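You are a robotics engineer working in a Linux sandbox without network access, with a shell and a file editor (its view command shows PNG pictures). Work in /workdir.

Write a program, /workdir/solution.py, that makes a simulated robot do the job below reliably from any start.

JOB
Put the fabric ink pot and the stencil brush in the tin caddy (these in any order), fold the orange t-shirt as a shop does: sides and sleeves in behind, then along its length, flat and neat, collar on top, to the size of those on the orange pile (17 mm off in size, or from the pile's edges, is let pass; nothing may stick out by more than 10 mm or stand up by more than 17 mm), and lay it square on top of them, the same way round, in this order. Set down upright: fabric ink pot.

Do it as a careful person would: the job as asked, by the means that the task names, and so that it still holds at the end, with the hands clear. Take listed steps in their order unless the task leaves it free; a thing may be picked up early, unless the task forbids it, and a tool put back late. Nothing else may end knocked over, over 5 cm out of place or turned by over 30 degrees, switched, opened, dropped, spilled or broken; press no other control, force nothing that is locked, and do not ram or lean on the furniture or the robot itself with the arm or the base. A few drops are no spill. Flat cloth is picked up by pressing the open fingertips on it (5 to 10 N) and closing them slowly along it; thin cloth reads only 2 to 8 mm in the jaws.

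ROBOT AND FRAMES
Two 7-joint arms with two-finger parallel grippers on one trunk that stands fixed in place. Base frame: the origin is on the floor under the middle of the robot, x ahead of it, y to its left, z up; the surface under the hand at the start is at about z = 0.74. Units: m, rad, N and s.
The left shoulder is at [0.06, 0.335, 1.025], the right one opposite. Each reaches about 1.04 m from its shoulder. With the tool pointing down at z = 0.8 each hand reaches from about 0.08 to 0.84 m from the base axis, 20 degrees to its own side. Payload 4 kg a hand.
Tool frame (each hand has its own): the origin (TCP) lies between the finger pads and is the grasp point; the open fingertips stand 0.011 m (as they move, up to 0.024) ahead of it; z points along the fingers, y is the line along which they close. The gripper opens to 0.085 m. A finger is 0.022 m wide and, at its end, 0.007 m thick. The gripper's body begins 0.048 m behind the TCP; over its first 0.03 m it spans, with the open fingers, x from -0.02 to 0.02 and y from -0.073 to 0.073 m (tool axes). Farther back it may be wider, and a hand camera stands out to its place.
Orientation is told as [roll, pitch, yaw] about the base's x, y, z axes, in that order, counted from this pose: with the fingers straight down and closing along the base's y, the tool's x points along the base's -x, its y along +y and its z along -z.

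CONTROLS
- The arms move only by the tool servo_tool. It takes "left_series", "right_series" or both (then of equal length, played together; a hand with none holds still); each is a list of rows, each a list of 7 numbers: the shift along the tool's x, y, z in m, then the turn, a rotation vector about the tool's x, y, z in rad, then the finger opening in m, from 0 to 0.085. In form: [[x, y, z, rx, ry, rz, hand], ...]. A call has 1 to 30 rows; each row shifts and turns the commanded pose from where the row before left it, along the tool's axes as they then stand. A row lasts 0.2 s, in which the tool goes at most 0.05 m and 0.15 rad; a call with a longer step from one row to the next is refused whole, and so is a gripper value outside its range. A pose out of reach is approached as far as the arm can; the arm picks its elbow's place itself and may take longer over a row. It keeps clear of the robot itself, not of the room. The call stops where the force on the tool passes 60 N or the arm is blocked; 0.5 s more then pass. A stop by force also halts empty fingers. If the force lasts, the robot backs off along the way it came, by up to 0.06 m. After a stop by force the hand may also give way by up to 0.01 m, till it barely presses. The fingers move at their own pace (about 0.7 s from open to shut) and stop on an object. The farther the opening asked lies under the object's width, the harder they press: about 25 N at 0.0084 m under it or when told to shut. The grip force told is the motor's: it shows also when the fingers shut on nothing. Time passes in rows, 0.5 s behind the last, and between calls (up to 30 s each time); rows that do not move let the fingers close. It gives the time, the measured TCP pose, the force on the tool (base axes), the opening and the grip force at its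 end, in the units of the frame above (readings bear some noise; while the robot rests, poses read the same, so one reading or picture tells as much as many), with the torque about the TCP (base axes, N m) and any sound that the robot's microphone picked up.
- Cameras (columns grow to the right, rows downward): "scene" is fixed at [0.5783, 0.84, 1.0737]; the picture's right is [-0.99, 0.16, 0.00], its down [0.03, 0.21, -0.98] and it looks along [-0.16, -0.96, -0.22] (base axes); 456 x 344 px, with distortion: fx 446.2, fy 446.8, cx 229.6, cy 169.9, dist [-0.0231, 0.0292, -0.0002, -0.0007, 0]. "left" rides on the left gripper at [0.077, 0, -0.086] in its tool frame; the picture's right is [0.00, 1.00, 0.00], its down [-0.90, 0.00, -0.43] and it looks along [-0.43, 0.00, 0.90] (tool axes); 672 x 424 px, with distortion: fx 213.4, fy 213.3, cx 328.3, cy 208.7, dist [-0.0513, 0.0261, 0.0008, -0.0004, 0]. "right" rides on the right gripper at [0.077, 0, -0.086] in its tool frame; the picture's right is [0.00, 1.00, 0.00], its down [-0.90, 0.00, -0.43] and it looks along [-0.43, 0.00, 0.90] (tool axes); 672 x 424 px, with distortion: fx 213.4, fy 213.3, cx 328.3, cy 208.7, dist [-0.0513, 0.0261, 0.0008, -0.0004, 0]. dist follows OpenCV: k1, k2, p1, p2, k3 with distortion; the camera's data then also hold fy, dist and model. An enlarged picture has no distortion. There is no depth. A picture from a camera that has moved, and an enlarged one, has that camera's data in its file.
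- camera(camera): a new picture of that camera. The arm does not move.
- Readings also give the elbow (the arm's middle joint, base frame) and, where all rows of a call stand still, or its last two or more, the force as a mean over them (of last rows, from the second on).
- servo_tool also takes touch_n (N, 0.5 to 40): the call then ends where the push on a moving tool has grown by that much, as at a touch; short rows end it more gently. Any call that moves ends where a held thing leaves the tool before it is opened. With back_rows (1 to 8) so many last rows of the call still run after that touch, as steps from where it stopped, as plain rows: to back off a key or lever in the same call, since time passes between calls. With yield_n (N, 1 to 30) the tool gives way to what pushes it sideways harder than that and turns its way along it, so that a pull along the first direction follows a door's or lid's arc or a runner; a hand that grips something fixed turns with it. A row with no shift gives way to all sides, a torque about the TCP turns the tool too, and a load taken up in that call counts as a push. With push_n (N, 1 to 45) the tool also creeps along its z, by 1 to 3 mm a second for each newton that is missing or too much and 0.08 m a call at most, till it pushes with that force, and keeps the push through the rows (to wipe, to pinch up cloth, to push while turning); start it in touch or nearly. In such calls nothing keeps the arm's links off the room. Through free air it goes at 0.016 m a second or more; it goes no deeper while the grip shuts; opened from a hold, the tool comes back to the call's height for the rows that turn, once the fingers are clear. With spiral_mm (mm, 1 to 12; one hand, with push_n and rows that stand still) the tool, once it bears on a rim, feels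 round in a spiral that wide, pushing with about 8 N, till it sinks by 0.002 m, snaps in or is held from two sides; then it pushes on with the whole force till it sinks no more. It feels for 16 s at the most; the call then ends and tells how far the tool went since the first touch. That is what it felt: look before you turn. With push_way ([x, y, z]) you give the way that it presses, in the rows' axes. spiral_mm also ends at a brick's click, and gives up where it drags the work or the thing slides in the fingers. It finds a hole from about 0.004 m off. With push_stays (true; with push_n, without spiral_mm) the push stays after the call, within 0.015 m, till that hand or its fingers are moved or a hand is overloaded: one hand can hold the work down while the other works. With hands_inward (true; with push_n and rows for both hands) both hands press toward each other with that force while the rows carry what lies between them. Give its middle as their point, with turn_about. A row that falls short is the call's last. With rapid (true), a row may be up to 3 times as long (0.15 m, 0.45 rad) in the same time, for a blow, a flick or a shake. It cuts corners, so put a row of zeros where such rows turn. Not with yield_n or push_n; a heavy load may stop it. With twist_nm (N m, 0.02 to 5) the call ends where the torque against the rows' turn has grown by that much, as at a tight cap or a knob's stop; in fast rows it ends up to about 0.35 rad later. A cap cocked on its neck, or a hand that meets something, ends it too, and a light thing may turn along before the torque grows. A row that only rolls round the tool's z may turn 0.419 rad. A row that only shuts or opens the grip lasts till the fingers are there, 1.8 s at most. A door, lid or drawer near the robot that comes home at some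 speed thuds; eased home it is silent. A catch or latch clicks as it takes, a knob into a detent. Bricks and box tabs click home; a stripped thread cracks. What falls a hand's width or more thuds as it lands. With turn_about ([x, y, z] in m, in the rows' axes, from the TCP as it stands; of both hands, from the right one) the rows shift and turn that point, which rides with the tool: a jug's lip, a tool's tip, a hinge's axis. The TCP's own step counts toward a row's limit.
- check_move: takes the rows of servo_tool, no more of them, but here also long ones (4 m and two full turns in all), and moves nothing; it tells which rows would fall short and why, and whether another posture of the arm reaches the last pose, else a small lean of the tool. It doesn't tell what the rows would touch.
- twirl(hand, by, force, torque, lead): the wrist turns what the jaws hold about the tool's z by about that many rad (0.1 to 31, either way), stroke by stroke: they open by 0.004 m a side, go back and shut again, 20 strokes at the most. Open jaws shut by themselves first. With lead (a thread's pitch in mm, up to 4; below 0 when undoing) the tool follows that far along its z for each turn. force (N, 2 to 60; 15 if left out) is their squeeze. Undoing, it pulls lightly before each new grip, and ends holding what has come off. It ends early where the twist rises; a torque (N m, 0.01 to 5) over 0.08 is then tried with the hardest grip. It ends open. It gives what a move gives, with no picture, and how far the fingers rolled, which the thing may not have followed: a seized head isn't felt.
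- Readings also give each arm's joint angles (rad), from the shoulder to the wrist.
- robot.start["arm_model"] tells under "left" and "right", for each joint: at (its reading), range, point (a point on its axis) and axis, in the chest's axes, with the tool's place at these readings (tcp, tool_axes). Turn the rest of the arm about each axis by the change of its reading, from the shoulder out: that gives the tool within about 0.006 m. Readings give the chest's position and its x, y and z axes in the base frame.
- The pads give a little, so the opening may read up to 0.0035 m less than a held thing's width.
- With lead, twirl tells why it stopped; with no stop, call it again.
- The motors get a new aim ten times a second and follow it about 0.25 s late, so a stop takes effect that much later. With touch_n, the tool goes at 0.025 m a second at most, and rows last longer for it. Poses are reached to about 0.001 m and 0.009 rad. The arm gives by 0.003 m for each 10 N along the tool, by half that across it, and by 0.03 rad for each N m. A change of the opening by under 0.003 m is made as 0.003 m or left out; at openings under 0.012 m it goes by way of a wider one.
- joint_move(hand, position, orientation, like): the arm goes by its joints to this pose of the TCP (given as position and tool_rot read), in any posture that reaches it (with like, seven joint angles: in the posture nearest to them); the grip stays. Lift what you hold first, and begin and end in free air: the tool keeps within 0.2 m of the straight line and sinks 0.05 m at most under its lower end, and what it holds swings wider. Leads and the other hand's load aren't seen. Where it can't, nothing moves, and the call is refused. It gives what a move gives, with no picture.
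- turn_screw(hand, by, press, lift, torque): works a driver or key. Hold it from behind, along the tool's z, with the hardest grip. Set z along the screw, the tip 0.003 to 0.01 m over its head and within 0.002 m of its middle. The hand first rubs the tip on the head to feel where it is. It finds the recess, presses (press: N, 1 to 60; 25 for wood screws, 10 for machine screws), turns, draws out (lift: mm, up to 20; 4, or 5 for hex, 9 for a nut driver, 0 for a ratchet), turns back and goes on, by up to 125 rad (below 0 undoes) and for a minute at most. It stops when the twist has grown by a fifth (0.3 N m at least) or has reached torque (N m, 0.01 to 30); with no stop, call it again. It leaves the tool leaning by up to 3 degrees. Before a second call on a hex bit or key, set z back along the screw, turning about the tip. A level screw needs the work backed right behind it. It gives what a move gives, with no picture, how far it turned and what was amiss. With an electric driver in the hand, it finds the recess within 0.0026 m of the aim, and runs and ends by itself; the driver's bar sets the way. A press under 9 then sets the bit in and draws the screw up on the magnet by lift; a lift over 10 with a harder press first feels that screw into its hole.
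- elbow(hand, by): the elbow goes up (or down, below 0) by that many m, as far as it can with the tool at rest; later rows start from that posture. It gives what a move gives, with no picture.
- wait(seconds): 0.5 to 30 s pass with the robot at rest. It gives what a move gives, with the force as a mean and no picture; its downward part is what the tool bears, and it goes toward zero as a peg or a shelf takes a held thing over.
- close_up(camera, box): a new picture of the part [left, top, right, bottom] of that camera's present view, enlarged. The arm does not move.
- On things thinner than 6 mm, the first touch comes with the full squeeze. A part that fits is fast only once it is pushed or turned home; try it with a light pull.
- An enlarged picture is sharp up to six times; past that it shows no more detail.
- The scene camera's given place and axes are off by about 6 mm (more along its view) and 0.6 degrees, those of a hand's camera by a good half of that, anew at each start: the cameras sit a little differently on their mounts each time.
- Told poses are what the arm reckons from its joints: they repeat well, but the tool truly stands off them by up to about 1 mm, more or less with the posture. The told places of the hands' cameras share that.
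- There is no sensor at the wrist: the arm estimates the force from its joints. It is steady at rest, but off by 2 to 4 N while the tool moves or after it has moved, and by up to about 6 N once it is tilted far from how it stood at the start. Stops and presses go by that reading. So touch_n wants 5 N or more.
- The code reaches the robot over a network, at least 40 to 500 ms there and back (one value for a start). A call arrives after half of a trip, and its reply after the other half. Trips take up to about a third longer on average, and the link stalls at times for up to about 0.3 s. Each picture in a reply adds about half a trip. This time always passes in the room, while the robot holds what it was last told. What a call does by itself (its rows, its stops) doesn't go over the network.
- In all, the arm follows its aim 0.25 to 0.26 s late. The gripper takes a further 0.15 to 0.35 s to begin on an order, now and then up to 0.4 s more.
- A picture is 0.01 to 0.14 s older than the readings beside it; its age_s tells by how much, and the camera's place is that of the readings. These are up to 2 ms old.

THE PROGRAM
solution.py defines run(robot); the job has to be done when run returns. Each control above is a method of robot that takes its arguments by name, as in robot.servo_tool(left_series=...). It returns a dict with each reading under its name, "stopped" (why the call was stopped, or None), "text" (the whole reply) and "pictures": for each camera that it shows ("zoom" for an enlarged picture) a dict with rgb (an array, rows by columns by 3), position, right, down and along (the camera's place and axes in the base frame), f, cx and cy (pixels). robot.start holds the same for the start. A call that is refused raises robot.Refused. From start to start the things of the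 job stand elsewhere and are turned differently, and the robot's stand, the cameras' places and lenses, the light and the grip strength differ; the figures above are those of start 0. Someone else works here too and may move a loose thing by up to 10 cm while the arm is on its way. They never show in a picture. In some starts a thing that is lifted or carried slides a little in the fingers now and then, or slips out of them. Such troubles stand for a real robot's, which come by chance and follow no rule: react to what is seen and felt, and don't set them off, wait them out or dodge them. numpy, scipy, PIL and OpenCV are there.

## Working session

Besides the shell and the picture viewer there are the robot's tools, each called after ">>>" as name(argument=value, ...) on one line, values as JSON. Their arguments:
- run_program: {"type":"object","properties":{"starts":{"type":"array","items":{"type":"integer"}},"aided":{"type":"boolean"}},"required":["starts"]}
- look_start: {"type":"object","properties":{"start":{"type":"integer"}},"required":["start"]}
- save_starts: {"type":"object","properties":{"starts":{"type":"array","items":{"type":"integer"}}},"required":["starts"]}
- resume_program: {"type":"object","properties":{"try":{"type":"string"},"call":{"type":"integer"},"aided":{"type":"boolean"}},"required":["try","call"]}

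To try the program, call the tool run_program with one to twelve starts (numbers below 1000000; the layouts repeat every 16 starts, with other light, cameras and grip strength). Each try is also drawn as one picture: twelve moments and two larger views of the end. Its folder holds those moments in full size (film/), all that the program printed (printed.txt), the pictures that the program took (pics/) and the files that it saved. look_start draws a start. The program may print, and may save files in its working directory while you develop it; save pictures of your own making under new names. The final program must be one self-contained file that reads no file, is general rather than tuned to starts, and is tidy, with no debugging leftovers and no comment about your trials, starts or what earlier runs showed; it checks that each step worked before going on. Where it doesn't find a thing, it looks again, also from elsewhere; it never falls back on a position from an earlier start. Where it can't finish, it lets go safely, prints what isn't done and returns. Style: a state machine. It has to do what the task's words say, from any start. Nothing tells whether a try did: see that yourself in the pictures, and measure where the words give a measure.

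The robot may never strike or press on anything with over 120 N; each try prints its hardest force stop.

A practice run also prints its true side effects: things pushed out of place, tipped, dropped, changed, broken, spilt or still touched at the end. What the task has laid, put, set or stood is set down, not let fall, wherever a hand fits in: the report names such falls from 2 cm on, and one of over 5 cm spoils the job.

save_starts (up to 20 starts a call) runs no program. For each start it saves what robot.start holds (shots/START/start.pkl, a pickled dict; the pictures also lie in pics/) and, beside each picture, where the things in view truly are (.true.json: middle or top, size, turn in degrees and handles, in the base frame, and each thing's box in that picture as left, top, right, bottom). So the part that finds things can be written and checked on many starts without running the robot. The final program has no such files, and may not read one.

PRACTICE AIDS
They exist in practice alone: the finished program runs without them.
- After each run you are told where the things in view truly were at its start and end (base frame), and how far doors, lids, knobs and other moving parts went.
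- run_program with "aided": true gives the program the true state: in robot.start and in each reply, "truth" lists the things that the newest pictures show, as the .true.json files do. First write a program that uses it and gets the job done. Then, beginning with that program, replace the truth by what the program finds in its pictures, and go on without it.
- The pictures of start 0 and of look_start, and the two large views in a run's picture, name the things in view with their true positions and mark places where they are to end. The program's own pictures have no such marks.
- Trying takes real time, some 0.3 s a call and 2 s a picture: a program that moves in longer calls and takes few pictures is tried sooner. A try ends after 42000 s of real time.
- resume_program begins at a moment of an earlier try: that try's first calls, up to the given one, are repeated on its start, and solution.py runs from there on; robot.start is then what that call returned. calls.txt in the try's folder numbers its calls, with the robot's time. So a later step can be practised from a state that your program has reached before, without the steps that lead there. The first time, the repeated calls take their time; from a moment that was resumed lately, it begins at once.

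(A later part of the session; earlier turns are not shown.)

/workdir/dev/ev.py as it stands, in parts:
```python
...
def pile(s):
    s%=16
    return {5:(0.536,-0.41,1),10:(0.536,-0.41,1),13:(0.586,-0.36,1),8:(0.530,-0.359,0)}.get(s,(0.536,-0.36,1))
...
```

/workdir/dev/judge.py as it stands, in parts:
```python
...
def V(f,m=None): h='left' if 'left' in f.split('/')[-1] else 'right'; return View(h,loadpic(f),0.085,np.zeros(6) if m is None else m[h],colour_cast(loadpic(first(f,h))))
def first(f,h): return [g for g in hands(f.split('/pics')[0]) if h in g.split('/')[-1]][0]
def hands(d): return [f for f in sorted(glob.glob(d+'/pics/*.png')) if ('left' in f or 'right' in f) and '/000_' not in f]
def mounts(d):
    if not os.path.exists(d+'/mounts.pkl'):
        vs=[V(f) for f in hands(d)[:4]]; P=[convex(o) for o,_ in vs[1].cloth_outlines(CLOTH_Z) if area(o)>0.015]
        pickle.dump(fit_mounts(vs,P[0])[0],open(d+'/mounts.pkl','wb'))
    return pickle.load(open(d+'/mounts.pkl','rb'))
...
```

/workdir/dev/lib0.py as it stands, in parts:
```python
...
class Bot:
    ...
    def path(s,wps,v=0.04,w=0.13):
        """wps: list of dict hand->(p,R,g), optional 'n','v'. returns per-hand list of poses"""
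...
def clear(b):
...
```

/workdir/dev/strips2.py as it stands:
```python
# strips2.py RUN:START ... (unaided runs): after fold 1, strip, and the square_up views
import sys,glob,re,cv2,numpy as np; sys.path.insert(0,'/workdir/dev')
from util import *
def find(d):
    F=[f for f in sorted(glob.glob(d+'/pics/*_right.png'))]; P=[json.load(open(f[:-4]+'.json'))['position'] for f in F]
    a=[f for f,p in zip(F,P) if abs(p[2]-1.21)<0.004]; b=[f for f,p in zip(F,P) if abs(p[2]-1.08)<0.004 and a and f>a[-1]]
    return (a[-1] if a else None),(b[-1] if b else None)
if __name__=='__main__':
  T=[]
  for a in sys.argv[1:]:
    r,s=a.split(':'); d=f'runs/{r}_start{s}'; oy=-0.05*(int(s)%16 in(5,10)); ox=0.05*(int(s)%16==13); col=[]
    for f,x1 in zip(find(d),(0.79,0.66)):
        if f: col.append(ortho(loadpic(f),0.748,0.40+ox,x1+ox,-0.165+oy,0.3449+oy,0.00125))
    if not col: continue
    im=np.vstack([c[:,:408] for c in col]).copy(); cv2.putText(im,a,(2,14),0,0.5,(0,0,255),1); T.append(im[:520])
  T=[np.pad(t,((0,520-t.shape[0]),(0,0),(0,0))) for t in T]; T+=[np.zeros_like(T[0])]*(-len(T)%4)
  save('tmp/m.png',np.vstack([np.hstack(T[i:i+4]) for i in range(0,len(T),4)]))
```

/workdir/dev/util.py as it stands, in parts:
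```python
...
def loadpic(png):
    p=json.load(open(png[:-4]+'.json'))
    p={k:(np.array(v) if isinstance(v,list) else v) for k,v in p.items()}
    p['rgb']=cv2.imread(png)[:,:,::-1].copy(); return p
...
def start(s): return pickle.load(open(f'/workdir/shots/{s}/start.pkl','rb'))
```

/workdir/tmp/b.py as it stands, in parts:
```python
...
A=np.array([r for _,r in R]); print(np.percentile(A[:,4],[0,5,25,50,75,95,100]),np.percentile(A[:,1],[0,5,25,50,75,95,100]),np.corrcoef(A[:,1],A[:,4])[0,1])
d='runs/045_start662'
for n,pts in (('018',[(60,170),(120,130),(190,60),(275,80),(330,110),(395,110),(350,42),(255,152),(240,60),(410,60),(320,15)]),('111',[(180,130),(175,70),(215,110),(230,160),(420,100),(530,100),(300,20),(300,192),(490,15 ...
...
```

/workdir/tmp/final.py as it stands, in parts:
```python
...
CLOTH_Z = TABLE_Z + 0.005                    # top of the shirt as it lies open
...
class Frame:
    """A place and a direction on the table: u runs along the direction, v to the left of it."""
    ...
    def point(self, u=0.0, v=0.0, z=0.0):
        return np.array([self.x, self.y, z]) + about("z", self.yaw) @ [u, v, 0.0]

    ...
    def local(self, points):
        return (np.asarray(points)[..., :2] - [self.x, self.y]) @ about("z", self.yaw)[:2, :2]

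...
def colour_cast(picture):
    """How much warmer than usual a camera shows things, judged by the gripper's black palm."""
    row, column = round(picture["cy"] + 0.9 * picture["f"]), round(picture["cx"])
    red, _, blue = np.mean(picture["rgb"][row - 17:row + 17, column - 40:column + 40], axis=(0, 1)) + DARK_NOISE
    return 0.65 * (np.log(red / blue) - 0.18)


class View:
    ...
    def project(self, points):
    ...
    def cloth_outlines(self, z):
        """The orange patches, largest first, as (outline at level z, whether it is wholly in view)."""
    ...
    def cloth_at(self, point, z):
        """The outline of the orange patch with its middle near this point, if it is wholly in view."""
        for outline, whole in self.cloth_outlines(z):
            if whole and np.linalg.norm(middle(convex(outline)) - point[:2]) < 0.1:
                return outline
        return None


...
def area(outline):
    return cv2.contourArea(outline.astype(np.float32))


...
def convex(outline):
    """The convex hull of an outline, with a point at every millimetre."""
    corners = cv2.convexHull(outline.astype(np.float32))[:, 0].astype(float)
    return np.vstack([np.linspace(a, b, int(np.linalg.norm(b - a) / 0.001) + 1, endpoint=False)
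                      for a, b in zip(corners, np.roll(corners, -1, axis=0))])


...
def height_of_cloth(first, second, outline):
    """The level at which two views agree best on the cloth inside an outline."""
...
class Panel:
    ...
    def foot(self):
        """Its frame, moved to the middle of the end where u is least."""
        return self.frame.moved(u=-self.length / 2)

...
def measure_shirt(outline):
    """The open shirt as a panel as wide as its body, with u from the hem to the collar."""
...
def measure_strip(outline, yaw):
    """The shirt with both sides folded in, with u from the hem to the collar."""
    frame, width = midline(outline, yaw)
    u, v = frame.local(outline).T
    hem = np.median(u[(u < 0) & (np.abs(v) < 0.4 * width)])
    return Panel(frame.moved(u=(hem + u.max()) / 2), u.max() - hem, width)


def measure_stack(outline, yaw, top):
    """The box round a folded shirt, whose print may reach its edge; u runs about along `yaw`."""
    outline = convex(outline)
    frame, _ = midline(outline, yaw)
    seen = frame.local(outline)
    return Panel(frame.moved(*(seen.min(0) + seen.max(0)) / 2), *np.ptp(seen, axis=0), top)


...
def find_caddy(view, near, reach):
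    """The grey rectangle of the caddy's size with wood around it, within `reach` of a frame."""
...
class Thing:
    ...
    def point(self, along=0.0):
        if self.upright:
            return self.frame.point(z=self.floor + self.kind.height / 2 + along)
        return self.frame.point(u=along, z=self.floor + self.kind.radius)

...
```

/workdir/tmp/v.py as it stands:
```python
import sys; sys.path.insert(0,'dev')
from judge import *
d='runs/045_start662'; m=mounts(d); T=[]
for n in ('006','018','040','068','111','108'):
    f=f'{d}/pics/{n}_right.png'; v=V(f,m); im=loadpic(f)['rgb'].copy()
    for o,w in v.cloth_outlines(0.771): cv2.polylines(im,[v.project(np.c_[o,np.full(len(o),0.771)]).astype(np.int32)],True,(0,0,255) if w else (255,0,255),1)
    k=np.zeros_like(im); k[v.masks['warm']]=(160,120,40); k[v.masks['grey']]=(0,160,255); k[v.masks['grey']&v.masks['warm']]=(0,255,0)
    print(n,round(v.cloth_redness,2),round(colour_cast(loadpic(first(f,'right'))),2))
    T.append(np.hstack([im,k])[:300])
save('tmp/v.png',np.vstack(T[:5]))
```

```bash
cd /workdir && cat > tmp/expo.py <<'E'
import sys; sys.path.insert(0,'dev')
from util import *
import glob,os
rows=[]
for d in sorted(glob.glob('shots/*'),key=lambda s:int(s.split('/')[1])):
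    s=int(d.split('/')[1]); st=start(s)
    for h in('left','right'):
        p=st['pictures'][h]; rgb=p['rgb'].astype(float)[:225]
        r,g,b=np.moveaxis(rgb+6,2,0)
        m=(np.log(g/b)>0.5)&(r>g)
        if m.sum()>2000: rows.append((np.median(g[m])-6,s,h,np.median(r[m])-6,np.median(b[m])-6,(rgb.min(2)>245).mean()))
rows.sort(reverse=True)
for r in rows[:16]: print(np.round(r[0]),*r[1:3],*np.round(r[3:],2))
print(len(rows),np.percentile([r[0] for r in rows],[1,10,50,90,99]))
E
python3 tmp/expo.py; cat dev/stress.py | head -50
```

```text
164.0 4 right 254.0 88.0 0.27
150.0 234 right 243.0 81.0 0.17
146.0 266 left 249.0 68.0 0.12
146.0 245 left 228.0 76.0 0.03
145.0 262 right 243.0 73.0 0.24
145.0 6 right 233.0 75.0 0.02
144.0 239 right 233.0 75.0 0.07
142.0 36 right 227.0 74.0 0.01
141.0 224 right 222.0 72.0 0.19
141.0 20 right 243.0 70.0 0.01
141.0 5 right 224.0 75.0 0.08
140.0 201 right 225.0 70.0 0.07
139.0 232 right 229.0 73.0 0.19
137.0 231 right 216.0 74.0 0.05
137.0 228 right 215.0 72.0 0.0
137.0 228 left 214.0 70.0 0.01
212 [ 81.22  99.1  113.   133.9  146.  ]
# stress.py things|cloth|caddy [glob]: perception on recorded pictures with added cast and gain
import sys,json,re; sys.path.insert(0,'/workdir/dev')
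from judge import *
from strips2 import find
from multiprocessing import Pool
PERT={'as is':(0,0,1),'cool':(-.08,0,1),'warm':(.08,0,1),'bright':(0,0,1.18),'dim':(0,0,.8),'cool bright':(-.05,-.02,1.12),'warm bright':(.05,.02,1.12)}
def PP(f,p):
    w,r,g=PERT[p]; pic=loadpic(f); pic['rgb']=np.clip(pic['rgb']*g*np.exp([w/2+r,0,-w/2+r]),0,255).round().astype(np.uint8); return pic
def W(f,m,p):
    h='left' if 'left' in f.split('/')[-1] else 'right'
    w=PERT[p][0]; return View(h,PP(f,p),0.085,m[h],colour_cast(loadpic(first(f,h)))+w*0.95)
pos=lambda f:np.array(json.load(open(f[:-4]+'.json'))['position'])
def info(d):
    s=int(d.split('start')[1]); return s,mounts(d),0.05*(s%16==13),-0.05*(s%16 in(5,10)),hands(d)
def things(d):
    s,m,ox,oy,F=info(d); out=[]; a,_=find(d); F=[f for f in F[7:] if a is None or f<a][:24]
    T={t['name']:t for c in('scene','left','right') for t in json.load(open(f'shots/{s%16+208}/pics/000_{c}.true.json'))['things'] if 'centre' in t}
    Z=[pos(f) for f in F]; pairs=[i for i in range(len(F)-1) if 'left' in F[i] and Z[i][2]>1.25 and Z[i+1][2]>1.25]
    checks=[i for i in range(len(F)) if abs(Z[i][2]-1.04)<.003 and Z[i][1]<-.3]; cases=[]
    for kind,i0,c in((POT,pairs[0],checks[0]),(BRUSH,min(i for i in pairs if i>checks[0]),checks[-1])):
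        c0=np.array(T[kind.name]['centre']); up=T[kind.name]['tilt']<45
        cases+=[(kind,'outlook',F[i0:i0+2],np.array([.64+ox,oy]),.55,None,c0),(kind,'near1',[F[i0+2]],c0,.13,up,c0),(kind,'near2',[F[i0+3]],c0,.13,up,c0)]
        e=np.array([.756+ox,-.399+oy] if kind is POT else [.759+ox,-.327+oy] if up else [.736+ox,-.331+oy])
        cases.append((kind,'caddy'+'LU'[up],[F[c]],e,.04,up,e))
        if kind is POT: i1=min(i for i in pairs if i>checks[0]); cases.append((kind,'outlook in',F[i1:i1+2],np.array([.64+ox,oy]),.55,None,e))
        elif s==101: cases.append((kind,'outlook in',F[c+1:c+3],np.array([.64+ox,oy]),.55,None,e))
    for p in PERT:
        for kind,tag,fs,near,reach,up,true in cases:
            vs=[W(f,m,p) for f in fs]; t=find_thing(kind,vs,near,reach,up)
            out.append((kind.name[-5:]+' '+tag,p,d[5:],0 if t is None else mean_agreement(t,vs),np.nan if t is None else np.linalg.norm(t.point()[:2]-true[:2])*1e3))
    return out
def caddy(d):
    s,m,ox,oy,F=info(d); out=[]; e=np.array([.735+ox,-.365+oy]); a,_=find(d)
    B=[f for f in F[7:] if (a is None or f<a) and 'right' in f and pos(f)[2]<.98 and np.linalg.norm(pos(f)[:2]-[.72+ox,-.2+oy])<.06][:2]
    for p in PERT:
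        for tag,f,near,reach in [('survey',F[1],Frame(.655,-.17),.35)]+[('beside',f,Frame(*e),.11) for f in B]:
            v=W(f,m,p)
            if tag=='beside': v.clear[228:]=False
            c=find_caddy(v,near,reach); out.append((tag,p,d[5:],0 if c is None else 1-abs(c.frame.yaw)/100,np.nan if c is None else np.linalg.norm(c.frame.point()[:2]-e)*1e3))
    return out
def cloth(d):
    s,m,ox,oy,F=info(d); out=[]; a,b=find(d); P=Frame(*pile(s))
    if a is None: return out
    sh=F[F.index(a)-1]
    for p in PERT:
        def add(tag,fn):
            try: out.append((tag,p,d[5:],*fn()))
            except Exception as e: out.append((tag,p,d[5:],0,np.nan))
        def shirt():
            x=measure_shirt(W(sh,m,p).cloth_at(np.array([.64+ox,oy-.06]),CLOTH_Z)); return x.length,np.linalg.norm(x.foot.point()[:2]-[.415+ox,-.005+oy])*1e3
```

```bash
cd /workdir && cat dev/strips2.py | head -30; sed -n 50,90p dev/stress.py; python3 -c "import matplotlib; print(matplotlib.__version__)"
```

```text
# strips2.py RUN:START ... (unaided runs): after fold 1, strip, and the square_up views
import sys,glob,re,cv2,numpy as np; sys.path.insert(0,'/workdir/dev')
from util import *
def find(d):
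    F=[f for f in sorted(glob.glob(d+'/pics/*_right.png'))]; P=[json.load(open(f[:-4]+'.json'))['position'] for f in F]
    a=[f for f,p in zip(F,P) if abs(p[2]-1.21)<0.004]; b=[f for f,p in zip(F,P) if abs(p[2]-1.08)<0.004 and a and f>a[-1]]
    return (a[-1] if a else None),(b[-1] if b else None)
if __name__=='__main__':
  T=[]
  for a in sys.argv[1:]:
    r,s=a.split(':'); d=f'runs/{r}_start{s}'; oy=-0.05*(int(s)%16 in(5,10)); ox=0.05*(int(s)%16==13); col=[]
    for f,x1 in zip(find(d),(0.79,0.66)):
        if f: col.append(ortho(loadpic(f),0.748,0.40+ox,x1+ox,-0.165+oy,0.3449+oy,0.00125))
    if not col: continue
    im=np.vstack([c[:,:408] for c in col]).copy(); cv2.putText(im,a,(2,14),0,0.5,(0,0,255),1); T.append(im[:520])
  T=[np.pad(t,((0,520-t.shape[0]),(0,0),(0,0))) for t in T]; T+=[np.zeros_like(T[0])]*(-len(T)%4)
  save('tmp/m.png',np.vstack([np.hstack(T[i:i+4]) for i in range(0,len(T),4)]))
            x=measure_shirt(W(sh,m,p).cloth_at(np.array([.64+ox,oy-.06]),CLOTH_Z)); return x.length,np.linalg.norm(x.foot.point()[:2]-[.415+ox,-.005+oy])*1e3
        def half():
            o=W(a,m,p).cloth_at(np.array([.58+ox,oy+.095]),CLOTH_Z); return np.ptp(o[:,1]),(np.ptp(convex(o),axis=0).prod()-area(o))*1e3
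        def strip():
            x=measure_strip(W(b,m,p).cloth_at(np.array([.52+ox,oy+.095]),CLOTH_Z+.005),90); return x.length,x.width*1e3
        def stack():
            x=measure_stack(W(F[6],m,p).cloth_at(P.point(),.772),0,.782); return x.length,np.linalg.norm(x.frame.point()-P.point())*1e3
        def survey():
            vs=[W(f,{h:np.zeros(6) for h in HANDS},p) for f in F[:4]]; Q=[convex(o) for o,_ in vs[1].cloth_outlines(CLOTH_Z) if area(o)>0.015]
            mm,e=fit_mounts(vs,Q[0]); return height_of_cloth(W(F[5],mm,p),W(F[4],mm,p),Q[1]),e*1e3
        def hang():
            i=max(k for k,f in enumerate(F) if 'left' in f); Q=Panel(P.moved(v=-.0015),.2165,.185,.782)
            return 1+overhang(W(F[i],m,p),Q,1),overhang(W(F[i+1],m,p),Q,-1)*1e3
        for fn in(shirt,half,strip,stack,survey)+(hang,)*(F[-1]!=b): add(fn.__name__,fn)
    return out
if __name__=='__main__':
    D=sorted(d for g in sys.argv[2:] or ['03[12]'] for d in glob.glob(f'runs/{g}_start*')); R=sum(Pool(2).map(globals()[sys.argv[1]],D,1),[]); pickle.dump(R,open(f'tmp/stress_{sys.argv[1]}.pkl','wb'))
    for tag in dict.fromkeys(r[0] for r in R):
        for name,Q in(('as is',[r for r in R if r[0]==tag and r[1]=='as is']),('pert',[r for r in R if r[0]==tag and r[1]!='as is'])):
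            ok=[r for r in Q if r[3]>0]; bad=[(r[2][4:],r[1]) for r in Q if not r[3]>0]; f=lambda i,n:np.percentile([r[i] for r in ok],[0,5,50,95,100]).round(n).tolist() if ok else ''
            print('%-17s %-5s n=%3d'%(tag,name,len(Q)),f(3,3),f(4,1),'MISS',len(bad),bad[:3])Traceback (most recent call last):
  File "<string>", line 1, in <module>
    import matplotlib; print(matplotlib.__version__)
    ^^^^^^^^^^^^^^^^^
ModuleNotFoundError: No module named 'matplotlib'
```

```bash
cd /workdir && cat > tmp/lab.py <<'E'
import sys,json; sys.path.insert(0,'dev')
from judge import *
def labels(d):
    s=int(d.split('start')[1]); m=mounts(d); F=hands(d); P=Frame(*pile(s))
    v=V(F[1],m); sh=[o for o,w in v.cloth_outlines(CLOTH_Z)][0]
    C=[];T=[]
    for f in [F[1],F[2],F[3],F[4],F[5],F[6]]:
        v=V(f,m); rgb=cv2.GaussianBlur(loadpic(f)['rgb'].astype(np.float32),(0,0),0.8)
        a=np.zeros(rgb.shape[:2],np.uint8); cv2.fillPoly(a,[v.project(np.c_[sh,np.full(len(sh),CLOTH_Z)]).astype(np.int32)],1)
        box=np.array([P.point(i*.118,j*.098,z) for i in(1,-1) for j in(1,-1) for z in(.74,.785)]); b=np.zeros_like(a); cv2.fillConvexPoly(b,cv2.convexHull(v.project(box).astype(np.int32)),1)
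        k=lambda n:np.ones((n,n),np.uint8); gb=np.log((rgb[...,1]+6)/(rgb[...,2]+6))
        prt=cv2.dilate((gb<0.3).astype(np.uint8),k(9))
        c=(cv2.erode(a,k(13))>0)&(prt==0)&v.clear
        t=(cv2.dilate(a|b,k(45))>0)&(cv2.dilate(a,k(13))==0)&(cv2.dilate(b,k(5))==0)&v.clear
        C.append(rgb[c][::5]);T.append(rgb[t][::2])
    return np.vstack(C),np.vstack(T),colour_cast(loadpic(first(F[1],'right')))
if __name__=='__main__':
    from multiprocessing import Pool
    D=sorted(glob.glob('runs/0[34]*_start*'))
    def go(d):
        try: return d,labels(d)
        except Exception as e: return d,None
    R={d:r for d,r in Pool(2).map(go,D,1) if r}
    pickle.dump(R,open('tmp/lab.pkl','wb')); print(len(R))
E
time python3 tmp/lab.py
cat > tmp/lab2.py <<'E'
import pickle,numpy as np,cv2
R=pickle.load(open('tmp/lab.pkl','rb'))
D=sorted(R,key=lambda d:-np.median(R[d][0][:,1]))[:12]; O=[]
for d in D:
    C,T,cast=R[d]; im=np.full((400,320,3),255,np.uint8)
    for X,col in((T,(200,100,0)),(C,(0,0,220))):
        X=X[X[:,0]>246]
        for g,b in X[:,1:]: im[int(np.clip(399-(b-56)*2,0,399)),int(np.clip((g-96)*2,0,319))]=col
    for g in range(100,256,25): cv2.putText(im,str(g),((g-96)*2,396),0,.35,0)
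    for b in range(75,256,25): cv2.putText(im,str(b),(0,399-(b-56)*2),0,.35,0)
    cv2.line(im,((160-96)*2,399-(88-56)*2),((255-96)*2,399-(178-56)*2),(0,160,0))
    cv2.putText(im,f'{d[5:]} cast {cast:.2f}',(30,14),0,.5,0); O.append(im)
cv2.imwrite('tmp/v.png',np.vstack([np.hstack(O[i:i+4]) for i in(0,4,8)]))
E
python3 tmp/lab2.py
```

```text
132
real	0m20.831s
user	0m36.897s
sys	0m1.452s
```

View /workdir/tmp/v.png

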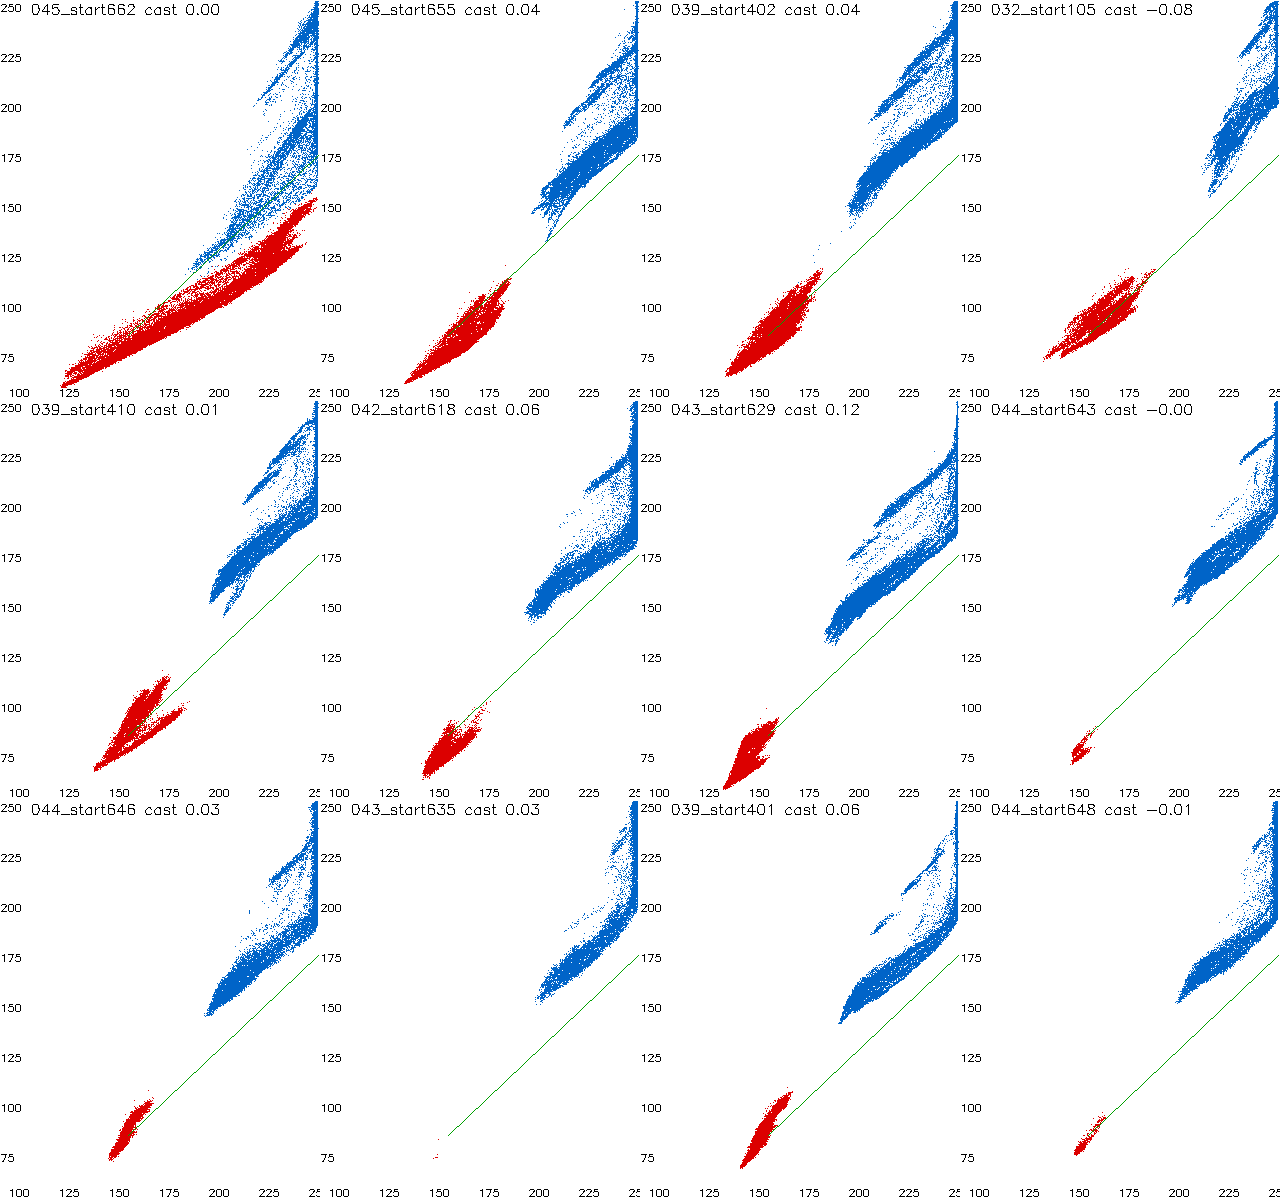

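```bash
cd /workdir && cat > tmp/meas.py <<'E'
# meas.py TAG: cloth and caddy measurements on all recorded tries
import sys,json; sys.path.insert(0,'dev')
from judge import *
from strips2 import find
from multiprocessing import Pool
pos=lambda f:np.array(json.load(open(f[:-4]+'.json'))['position'])
def go(d):
    try:
        s=int(d.split('start')[1]); m=mounts(d); F=hands(d); ox=0.05*(s%16==13); oy=-0.05*(s%16 in(5,10)); P=Frame(*pile(s)); a,b=find(d)
    except Exception: return d,{}
    out={}
    def add(tag,fn):
        try: out[tag]=np.array(fn(),float)*1e3
        except Exception as e: out[tag]=None
    def stack(f):
        x=measure_stack(V(f,m).cloth_at(P.point(),.772),0,.782); return (x.length,x.width,*P.local(x.frame.point()))
    def shirt():
        x=measure_shirt(V(F[F.index(a)-1],m).cloth_at(np.array([.64+ox,oy-.06]),CLOTH_Z)); return x.length,x.width,*(x.foot.point()[:2]-[.415+ox,-.005+oy])
    def half():
        o=V(a,m).cloth_at(np.array([.58+ox,oy+.095]),CLOTH_Z); return *np.ptp(o,axis=0),
    def strip():
        x=measure_strip(V(b,m).cloth_at(np.array([.52+ox,oy+.095]),CLOTH_Z+.005),90); return x.length,x.width
    def height():
        Q=[convex(o) for o,_ in V(F[1]).cloth_outlines(CLOTH_Z) if area(o)>0.015]; return height_of_cloth(V(F[5],m),V(F[4],m),Q[1]),
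    e=np.array([.735+ox,-.365+oy])
    def caddy(f,near,reach,cut):
        v=V(f,m)
        if cut: v.clear[228:]=False; [k.__setitem__(slice(228,None),False) for k in v.masks.values()]
        c=find_caddy(v,near,reach); return *(c.frame.point()[:2]-e),c.frame.yaw/1e3
    add('pile',lambda:stack(F[6])); add('height',height); add('caddy',lambda:caddy(F[1],Frame(.655,-.17),.35,0))
    B=[f for f in F[7:] if (a is None or f<a) and 'right' in f and pos(f)[2]<.98 and np.linalg.norm(pos(f)[:2]-[.72+ox,-.2+oy])<.06][:2]
    for i,f in enumerate(B): add(f'beside{i}',lambda:caddy(f,Frame(*e),.11,1))
    if a: add('shirt',shirt); add('half',half)
    if b: add('strip',strip); add('pile2',lambda:stack(F[F.index(b)-1]))
    return d,out
if __name__=='__main__':
    D=sorted(glob.glob('runs/'+(sys.argv[2] if sys.argv[2:] else '0[34]*_start*')))
    R=dict(Pool(2).map(go,D,1)); pickle.dump(R,open(f'tmp/meas_{sys.argv[1]}.pkl','wb'))
    for k,v in R.get('runs/045_start662',{}).items(): print(k,None if v is None else v.round(1))
E
time python3 tmp/meas.py old
```

```text
pile [238.  211.1   3.5   9. ]
height [775.]
caddy [-1.  1.  0.]
beside0 None
beside1 [ -1. -32.   0.]
shirt [439.9 325.7   4.2  -1. ]
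half [343.7 456.6]
strip [362.6 187.2]
pile2 [229.8 188.5  -3.8  -0.9]
real	2m22.412s
user	4m25.639s
sys	0m11.096s
```

```bash
cd /workdir && cat > tmp/e.py <<'E'
import sys; sys.path.insert(0,'dev'); from ed import *
view('''        glare = np.clip((red - 245) / 12, 0, 1)      # where red is cut off, orange shows paler than it is
        self.redness = np.maximum(redness, glare * np.minimum(0.85 * redness + 0.35 * warmth, 0.5))
''','''        glare = np.clip((red - 245) / 12, 0, 1)      # where red is cut off, orange shows paler than it is
        yellowness = warmth - redness
        washed_out = np.sum((glare > 0.5) & (green > 200) & (yellowness > 0.5)) > 300       # or even yellow
        orange = 2.5 * (yellowness - 0.31) if washed_out else 0.85 * redness + 0.35 * warmth
        self.redness = np.maximum(redness, glare * np.minimum(orange, 0.5))
''')
view('''            "warm": ((warmth > 0.25) | (glare > 0.5)) & self.clear,''','''            "warm": (warmth > 0.25 - 0.17 * glare) & self.clear,''')
E
python3 tmp/e.py; python3 tmp/meas.py t '045_start662'; python3 tmp/v.py
```

```text
pile [224.6 190.4  -2.9  -0.9]
height [775.]
caddy [-1.  1.  0.]
beside0 [-1.  2.  0.]
beside1 [-1.  2.  0.]
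shirt [439.8 325.2   4.1  -0.6]
half [344.7 455.9]
strip [430.8 199.8]
pile2 [224.4 189.7  -3.   -0.6]
006 0.32 0.0
018 0.32 0.0
040 0.32 0.0
068 0.32 0.0
111 0.32 0.0
108 0.32 0.0
```

View /workdir/tmp/v.png

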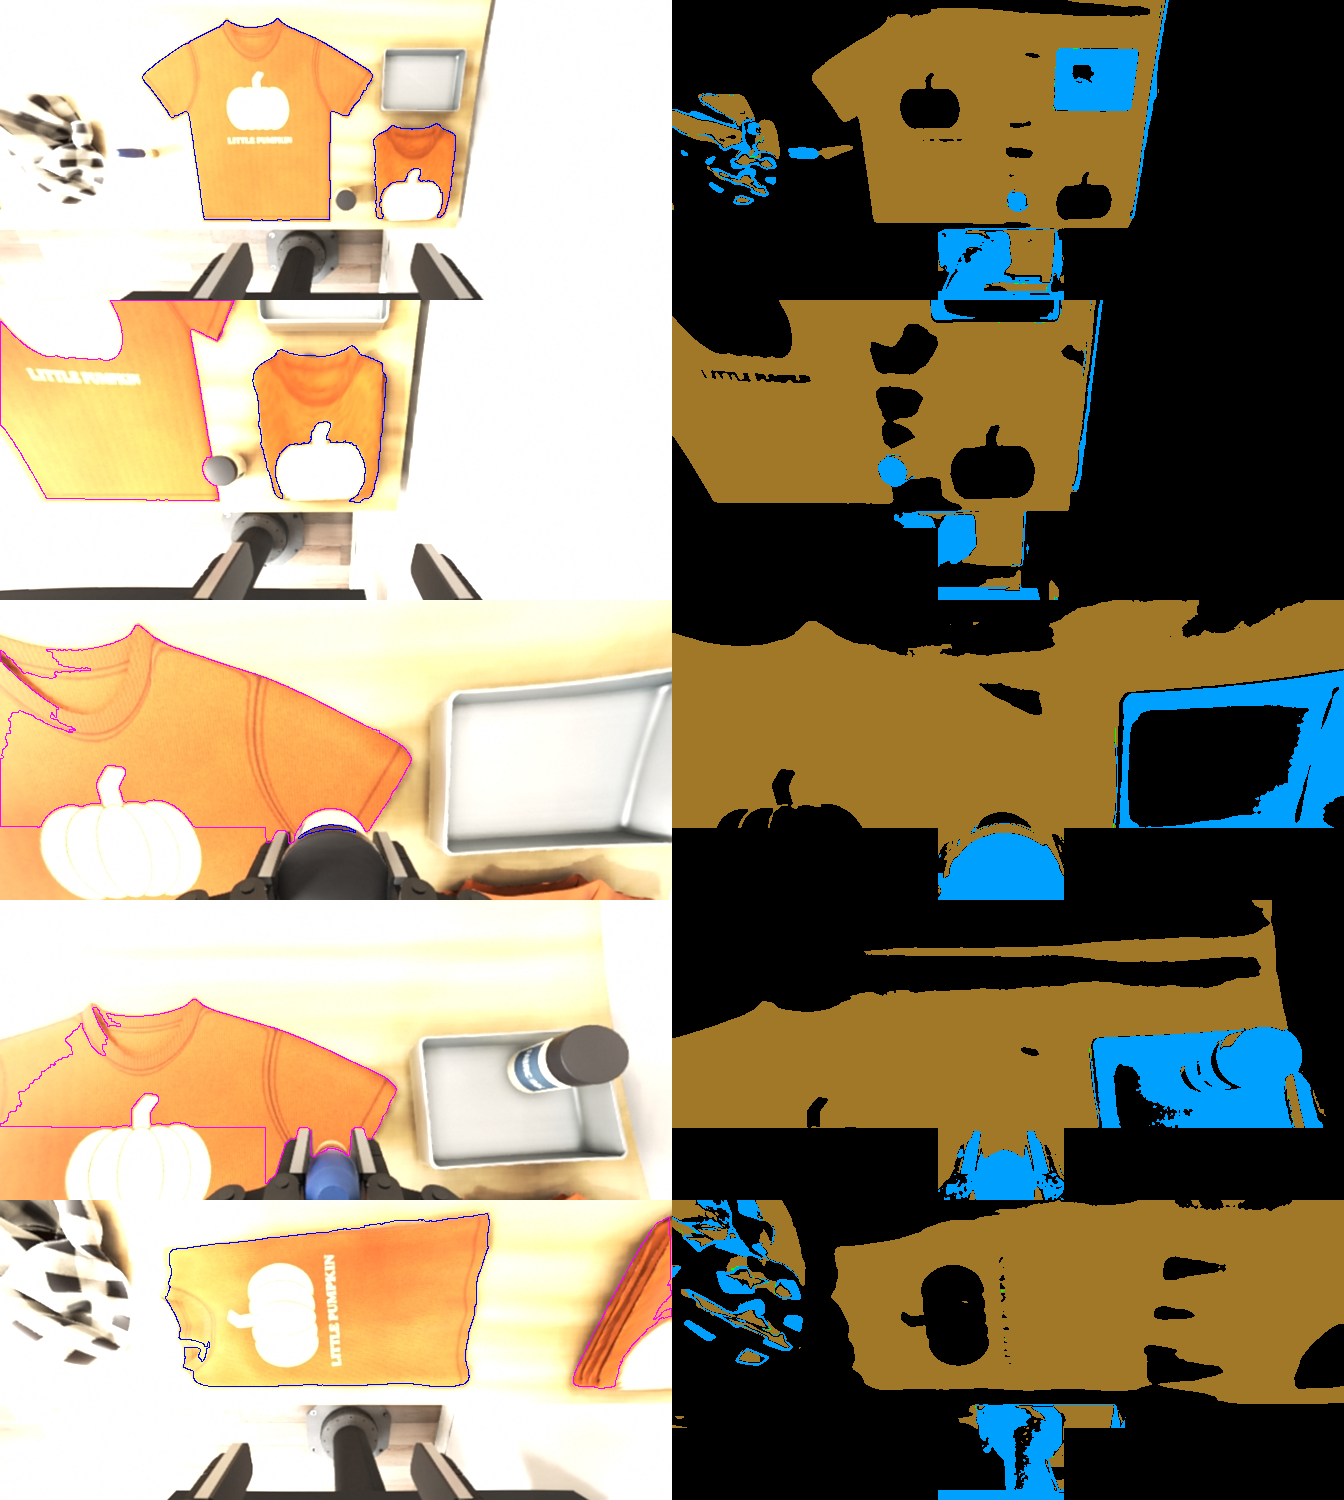

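```bash
cd /workdir && cat > tmp/e.py <<'E'
import sys; sys.path.insert(0,'dev'); from ed import *
view('''        yellowness = warmth - redness
''','''        yellowness = np.log(green / blue) - np.float32(cast / 2)
''')
E
python3 tmp/e.py; python3 tmp/meas.py new; cat > tmp/cmp.py <<'E'
import pickle,numpy as np
A,B=(pickle.load(open(f'tmp/meas_{t}.pkl','rb')) for t in('old','new'))
for d in A:
    for k in A[d]:
        a,b=A[d][k],B[d][k]
        if (a is None)!=(b is None) or (a is not None and np.abs(a-b).max()>(2.1 if k[0] in 'bc' else .3)): print(d,k,a if a is None else a.round(1),b if b is None else b.round(1))
for k in('pile','pile2','height','shirt','half','strip','caddy','beside0','beside1'):
    X=np.array([B[d][k] for d in B if B[d].get(k) is not None]); print(k,len(X),sum(1 for d in B if k in B[d] and B[d][k] is None),np.percentile(X,[0,5,50,95,100],axis=0).T.round(1).tolist())
E
python3 tmp/cmp.py
```

```text
pile [224.6 190.5  -2.9  -0.8]
height [775.]
caddy [-1.  1.  0.]
beside0 [-1.  2.  0.]
beside1 [-1.  2.  0.]
shirt [439.9 325.2   4.1  -0.6]
half [344.7 456. ]
strip [431.  199.9]
pile2 [225.1 189.9  -3.3  -0.5]
runs/032_start105 strip [437.8 175.8] [435.6 174.1]
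runs/045_start655 strip [435.5 171.1] [435.3 169.3]
runs/045_start662 pile [238.  211.1   3.5   9. ] [224.6 190.5  -2.9  -0.8]
runs/045_start662 beside0 None [-1.  2.  0.]
runs/045_start662 beside1 [ -1. -32.   0.] [-1.  2.  0.]
runs/045_start662 shirt [439.9 325.7   4.2  -1. ] [439.9 325.2   4.1  -0.6]
runs/045_start662 half [343.7 456.6] [344.7 456. ]
runs/045_start662 strip [362.6 187.2] [431.  199.9]
runs/045_start662 pile2 [229.8 188.5  -3.8  -0.9] [225.1 189.9  -3.3  -0.5]
pile 132 0 [[213.6, 215.2, 216.6, 218.0, 224.6], [183.4, 184.2, 185.5, 187.7, 190.5], [-2.9, -1.9, -0.5, 1.2, 2.2], [-3.3, -2.5, -1.4, -0.3, 1.2]]
pile2 130 0 [[211.3, 212.6, 215.5, 217.4, 225.1], [183.0, 183.6, 186.6, 197.6, 198.1], [-3.9, -2.1, 0.1, 2.3, 4.1], [-5.9, -2.5, -0.9, 3.5, 8.4]]
height 132 0 [[772.0, 774.0, 777.0, 779.4, 782.0]]
shirt 130 0 [[437.4, 439.4, 441.4, 444.2, 445.8], [322.4, 323.8, 325.7, 328.7, 329.7], [0.4, 1.1, 3.0, 4.8, 6.2], [-3.7, -2.6, -1.4, 0.1, 1.0]]
half 130 0 [[329.3, 335.1, 341.9, 348.3, 352.1], [444.1, 445.9, 451.2, 456.3, 461.2]]
strip 130 0 [[429.5, 431.1, 435.4, 439.7, 442.9], [157.5, 164.7, 174.1, 183.9, 199.9]]
caddy 132 0 [[-5.0, -3.0, -1.0, 3.0, 3.3], [-5.0, -3.0, 1.0, 3.0, 5.1], [0.0, 0.0, 0.0, 0.0, 1.5]]
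beside0 132 0 [[-3.0, -1.0, 1.0, 1.0, 3.0], [-2.0, -0.0, 2.0, 4.0, 6.1], [-1.5, 0.0, 0.0, 1.5, 1.5]]
beside1 132 0 [[-3.0, -1.0, -0.9, 1.1, 3.0], [-2.0, 0.0, 2.0, 4.0, 6.0], [-1.5, 0.0, 0.0, 1.5, 1.5]]
```

```bash
cd /workdir && python3 - <<'E'
import pickle,numpy as np
B=pickle.load(open('tmp/meas_new.pkl','rb'))
import collections
G=collections.defaultdict(list)
for d in B:
    if B[d].get('pile2') is not None: G[d[5:8]].append(np.r_[B[d]['pile2'][:2],B[d]['pile'][:2]])
for r in G: print(r,len(G[r]),np.min(G[r],0).round(0),np.median(G[r],0).round(0),np.max(G[r],0).round(0))
E
python3 dev/fact.py 043 | tail -16; python3 dev/fact.py 045 | tail -16
```

```text
030 12 [211. 195. 214. 184.] [214. 196. 217. 185.] [216. 198. 218. 188.]
031 12 [212. 195. 215. 183.] [213. 196. 217. 185.] [217. 198. 218. 188.]
032 11 [213. 195. 215. 184.] [214. 196. 216. 186.] [216. 198. 219. 187.]
037 12 [211. 194. 214. 183.] [214. 196. 217. 186.] [217. 198. 218. 187.]
039 12 [213. 195. 215. 184.] [213. 196. 216. 185.] [215. 198. 218. 187.]
040 12 [215. 184. 215. 185.] [217. 185. 217. 186.] [218. 186. 218. 188.]
041 12 [214. 183. 215. 184.] [216. 184. 217. 185.] [218. 186. 218. 188.]
042 12 [214. 183. 214. 184.] [216. 184. 217. 185.] [218. 187. 218. 186.]
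043 11 [215. 184. 215. 185.] [216. 185. 216. 186.] [218. 187. 218. 188.]
044 12 [215. 183. 215. 184.] [216. 185. 217. 186.] [217. 188. 218. 189.]
045 12 [215. 183. 216. 184.] [217. 185. 217. 186.] [225. 190. 225. 190.]
043_start625  0            186    91    95    76    78   116   113    22    -3    43    50    40    50   166   6.5   6.5
043_start627  0            195    92   103    92    84   117   115    23     9    39   104    23    39   177   6.3   7.3
043_start629  0            196   104    92    84    79   118   117    20     0    49    46    56    40   169   7.1   6.8
043_start630  0            198   102    96    81    80   117   114    19     8    54    57    61    35   170   7.2   8.0
043_start632  0            190   104    86    93    78   116   118    20     9    77    35    60    42   160   7.5   7.2
043_start634  0            187    93    94    76    80   114   115    18     1    33    27    46    51   163   7.1   7.5
043_start635  0            192    93    99    93    80   112   118    20    -5    24    51    47    28   172   5.4   6.5
043_start637  1            187    89    98    89    79   112   120    20    -3    35    48    41    57   173   5.3   6.5
043_start653  1            192    98    94    91    84   117   115    16    11    58    52    44     6   179   7.2   7.2
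043_start669  1            186    92    94    81    83   113   117    18     4    19    47    45    51   170   6.4   7.1
043_start685  1            192    91   101    91    83   115   117    22     3    32    27    43    27   174   6.7   6.4
base                     191.7  95.8  95.9  85.4  80.2 115.7 115.5  20.2   3.0  43.4  53.8  47.1  42.3 168.6   6.6   7.1
far                       -2.7  -3.5   0.8   2.6   2.0  -1.4   1.8  -1.3   1.0  -7.7 -10.2  -3.8  -6.6   5.4  -0.2  -0.3
resid sd                   4.0   5.8   5.0   6.5   2.1   1.9   1.9   1.9   5.5  16.7  20.2  10.5  14.7   4.9   0.8   0.5
se of effect               2.3   3.3   2.9   3.7   1.2   1.1   1.1   1.1   3.2   9.6  11.7   6.1   8.5   2.8   0.4   0.3
mean                     190.8  94.7  96.1  86.2  80.8 115.2 116.1  19.8   3.3  40.8  50.4  45.8  40.1 170.4   6.6   7.0
045_start655  1            193   100    94    98    78   116   114    16     5    41    20    52    30   171   5.2   7.8
045_start656  0            200   100   100    93    80   115   114    20    -4    34    47    37    31   172   5.9   7.1
045_start657  1            193    96    98    89    81   111   121    19     5    51    40    41    50   169   7.2   6.4
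045_start658  0            189    92    97    88    83   114   116    18     2    56    54    47    -1   173   7.2   8.7
045_start659  1            192   104    88    86    79   115   115    20     5    49    47    54    41   166   6.4   7.6
045_start660  0            189    97    92    93    77   118   113    17     0    70    32    49   -13   170   6.4   8.0
045_start661  1            199    95   104    94    86   107   116    18    -2    50    65    35    26   177   5.6   6.4
runs/045_start662 ERR AttributeError("'NoneType' object has no attribute 'T'")
045_start663  1            197   102    96    86    81   112   120    19     8    61    48    39    43   172   6.4   5.9
045_start664  0            189   100    89    87    80   112   119    21    18    58    12    60    55   165   6.8   7.6
045_start665  1            190    98    92    90    80   116   119    16     3    42    43    49    48   169   6.7   6.7
base                     193.5  98.6  94.8  90.4  80.4 115.5 115.4  19.4   5.9  50.8  41.6  49.2  24.4 169.5   6.4   7.5
drag                       0.8   0.5   0.3   0.2   0.6  -2.5   2.1  -1.4  -1.7  -1.8   2.5  -4.2  15.2   1.0  -0.2  -0.7
resid sd                   4.6   4.0   5.0   4.1   2.4   3.2   2.7   1.7   6.6  11.4  17.1   8.1  21.6   3.5   0.7   0.9
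se of effect               2.8   2.4   3.0   2.5   1.5   1.9   1.7   1.0   4.0   6.9  10.3   4.9  13.1   2.1   0.4   0.5
mean                     193.9  98.9  95.0  90.5  80.7 114.2 116.6  18.6   5.0  49.8  42.9  46.9  32.7 170.0   6.3   7.1
  im=cv2.remap(rgb,px[...,0],px[...,1],cv2.INTER_CUBIC); g=np.median(im[150:200,100:300,0]); im=np.clip(im*(175/g),0,255).astype(np.uint8)
/workdir/dev/judge.py:17: RuntimeWarning: invalid value encountered in multiply
  im=cv2.remap(rgb,px[...,0],px[...,1],cv2.INTER_CUBIC); g=np.median(im[150:200,100:300,0]); im=np.clip(im*(175/g),0,255).astype(np.uint8)
/workdir/dev/judge.py:17: RuntimeWarning: invalid value encountered in cast
  im=cv2.remap(rgb,px[...,0],px[...,1],cv2.INTER_CUBIC); g=np.median(im[150:200,100:300,0]); im=np.clip(im*(175/g),0,255).astype(np.uint8)
```

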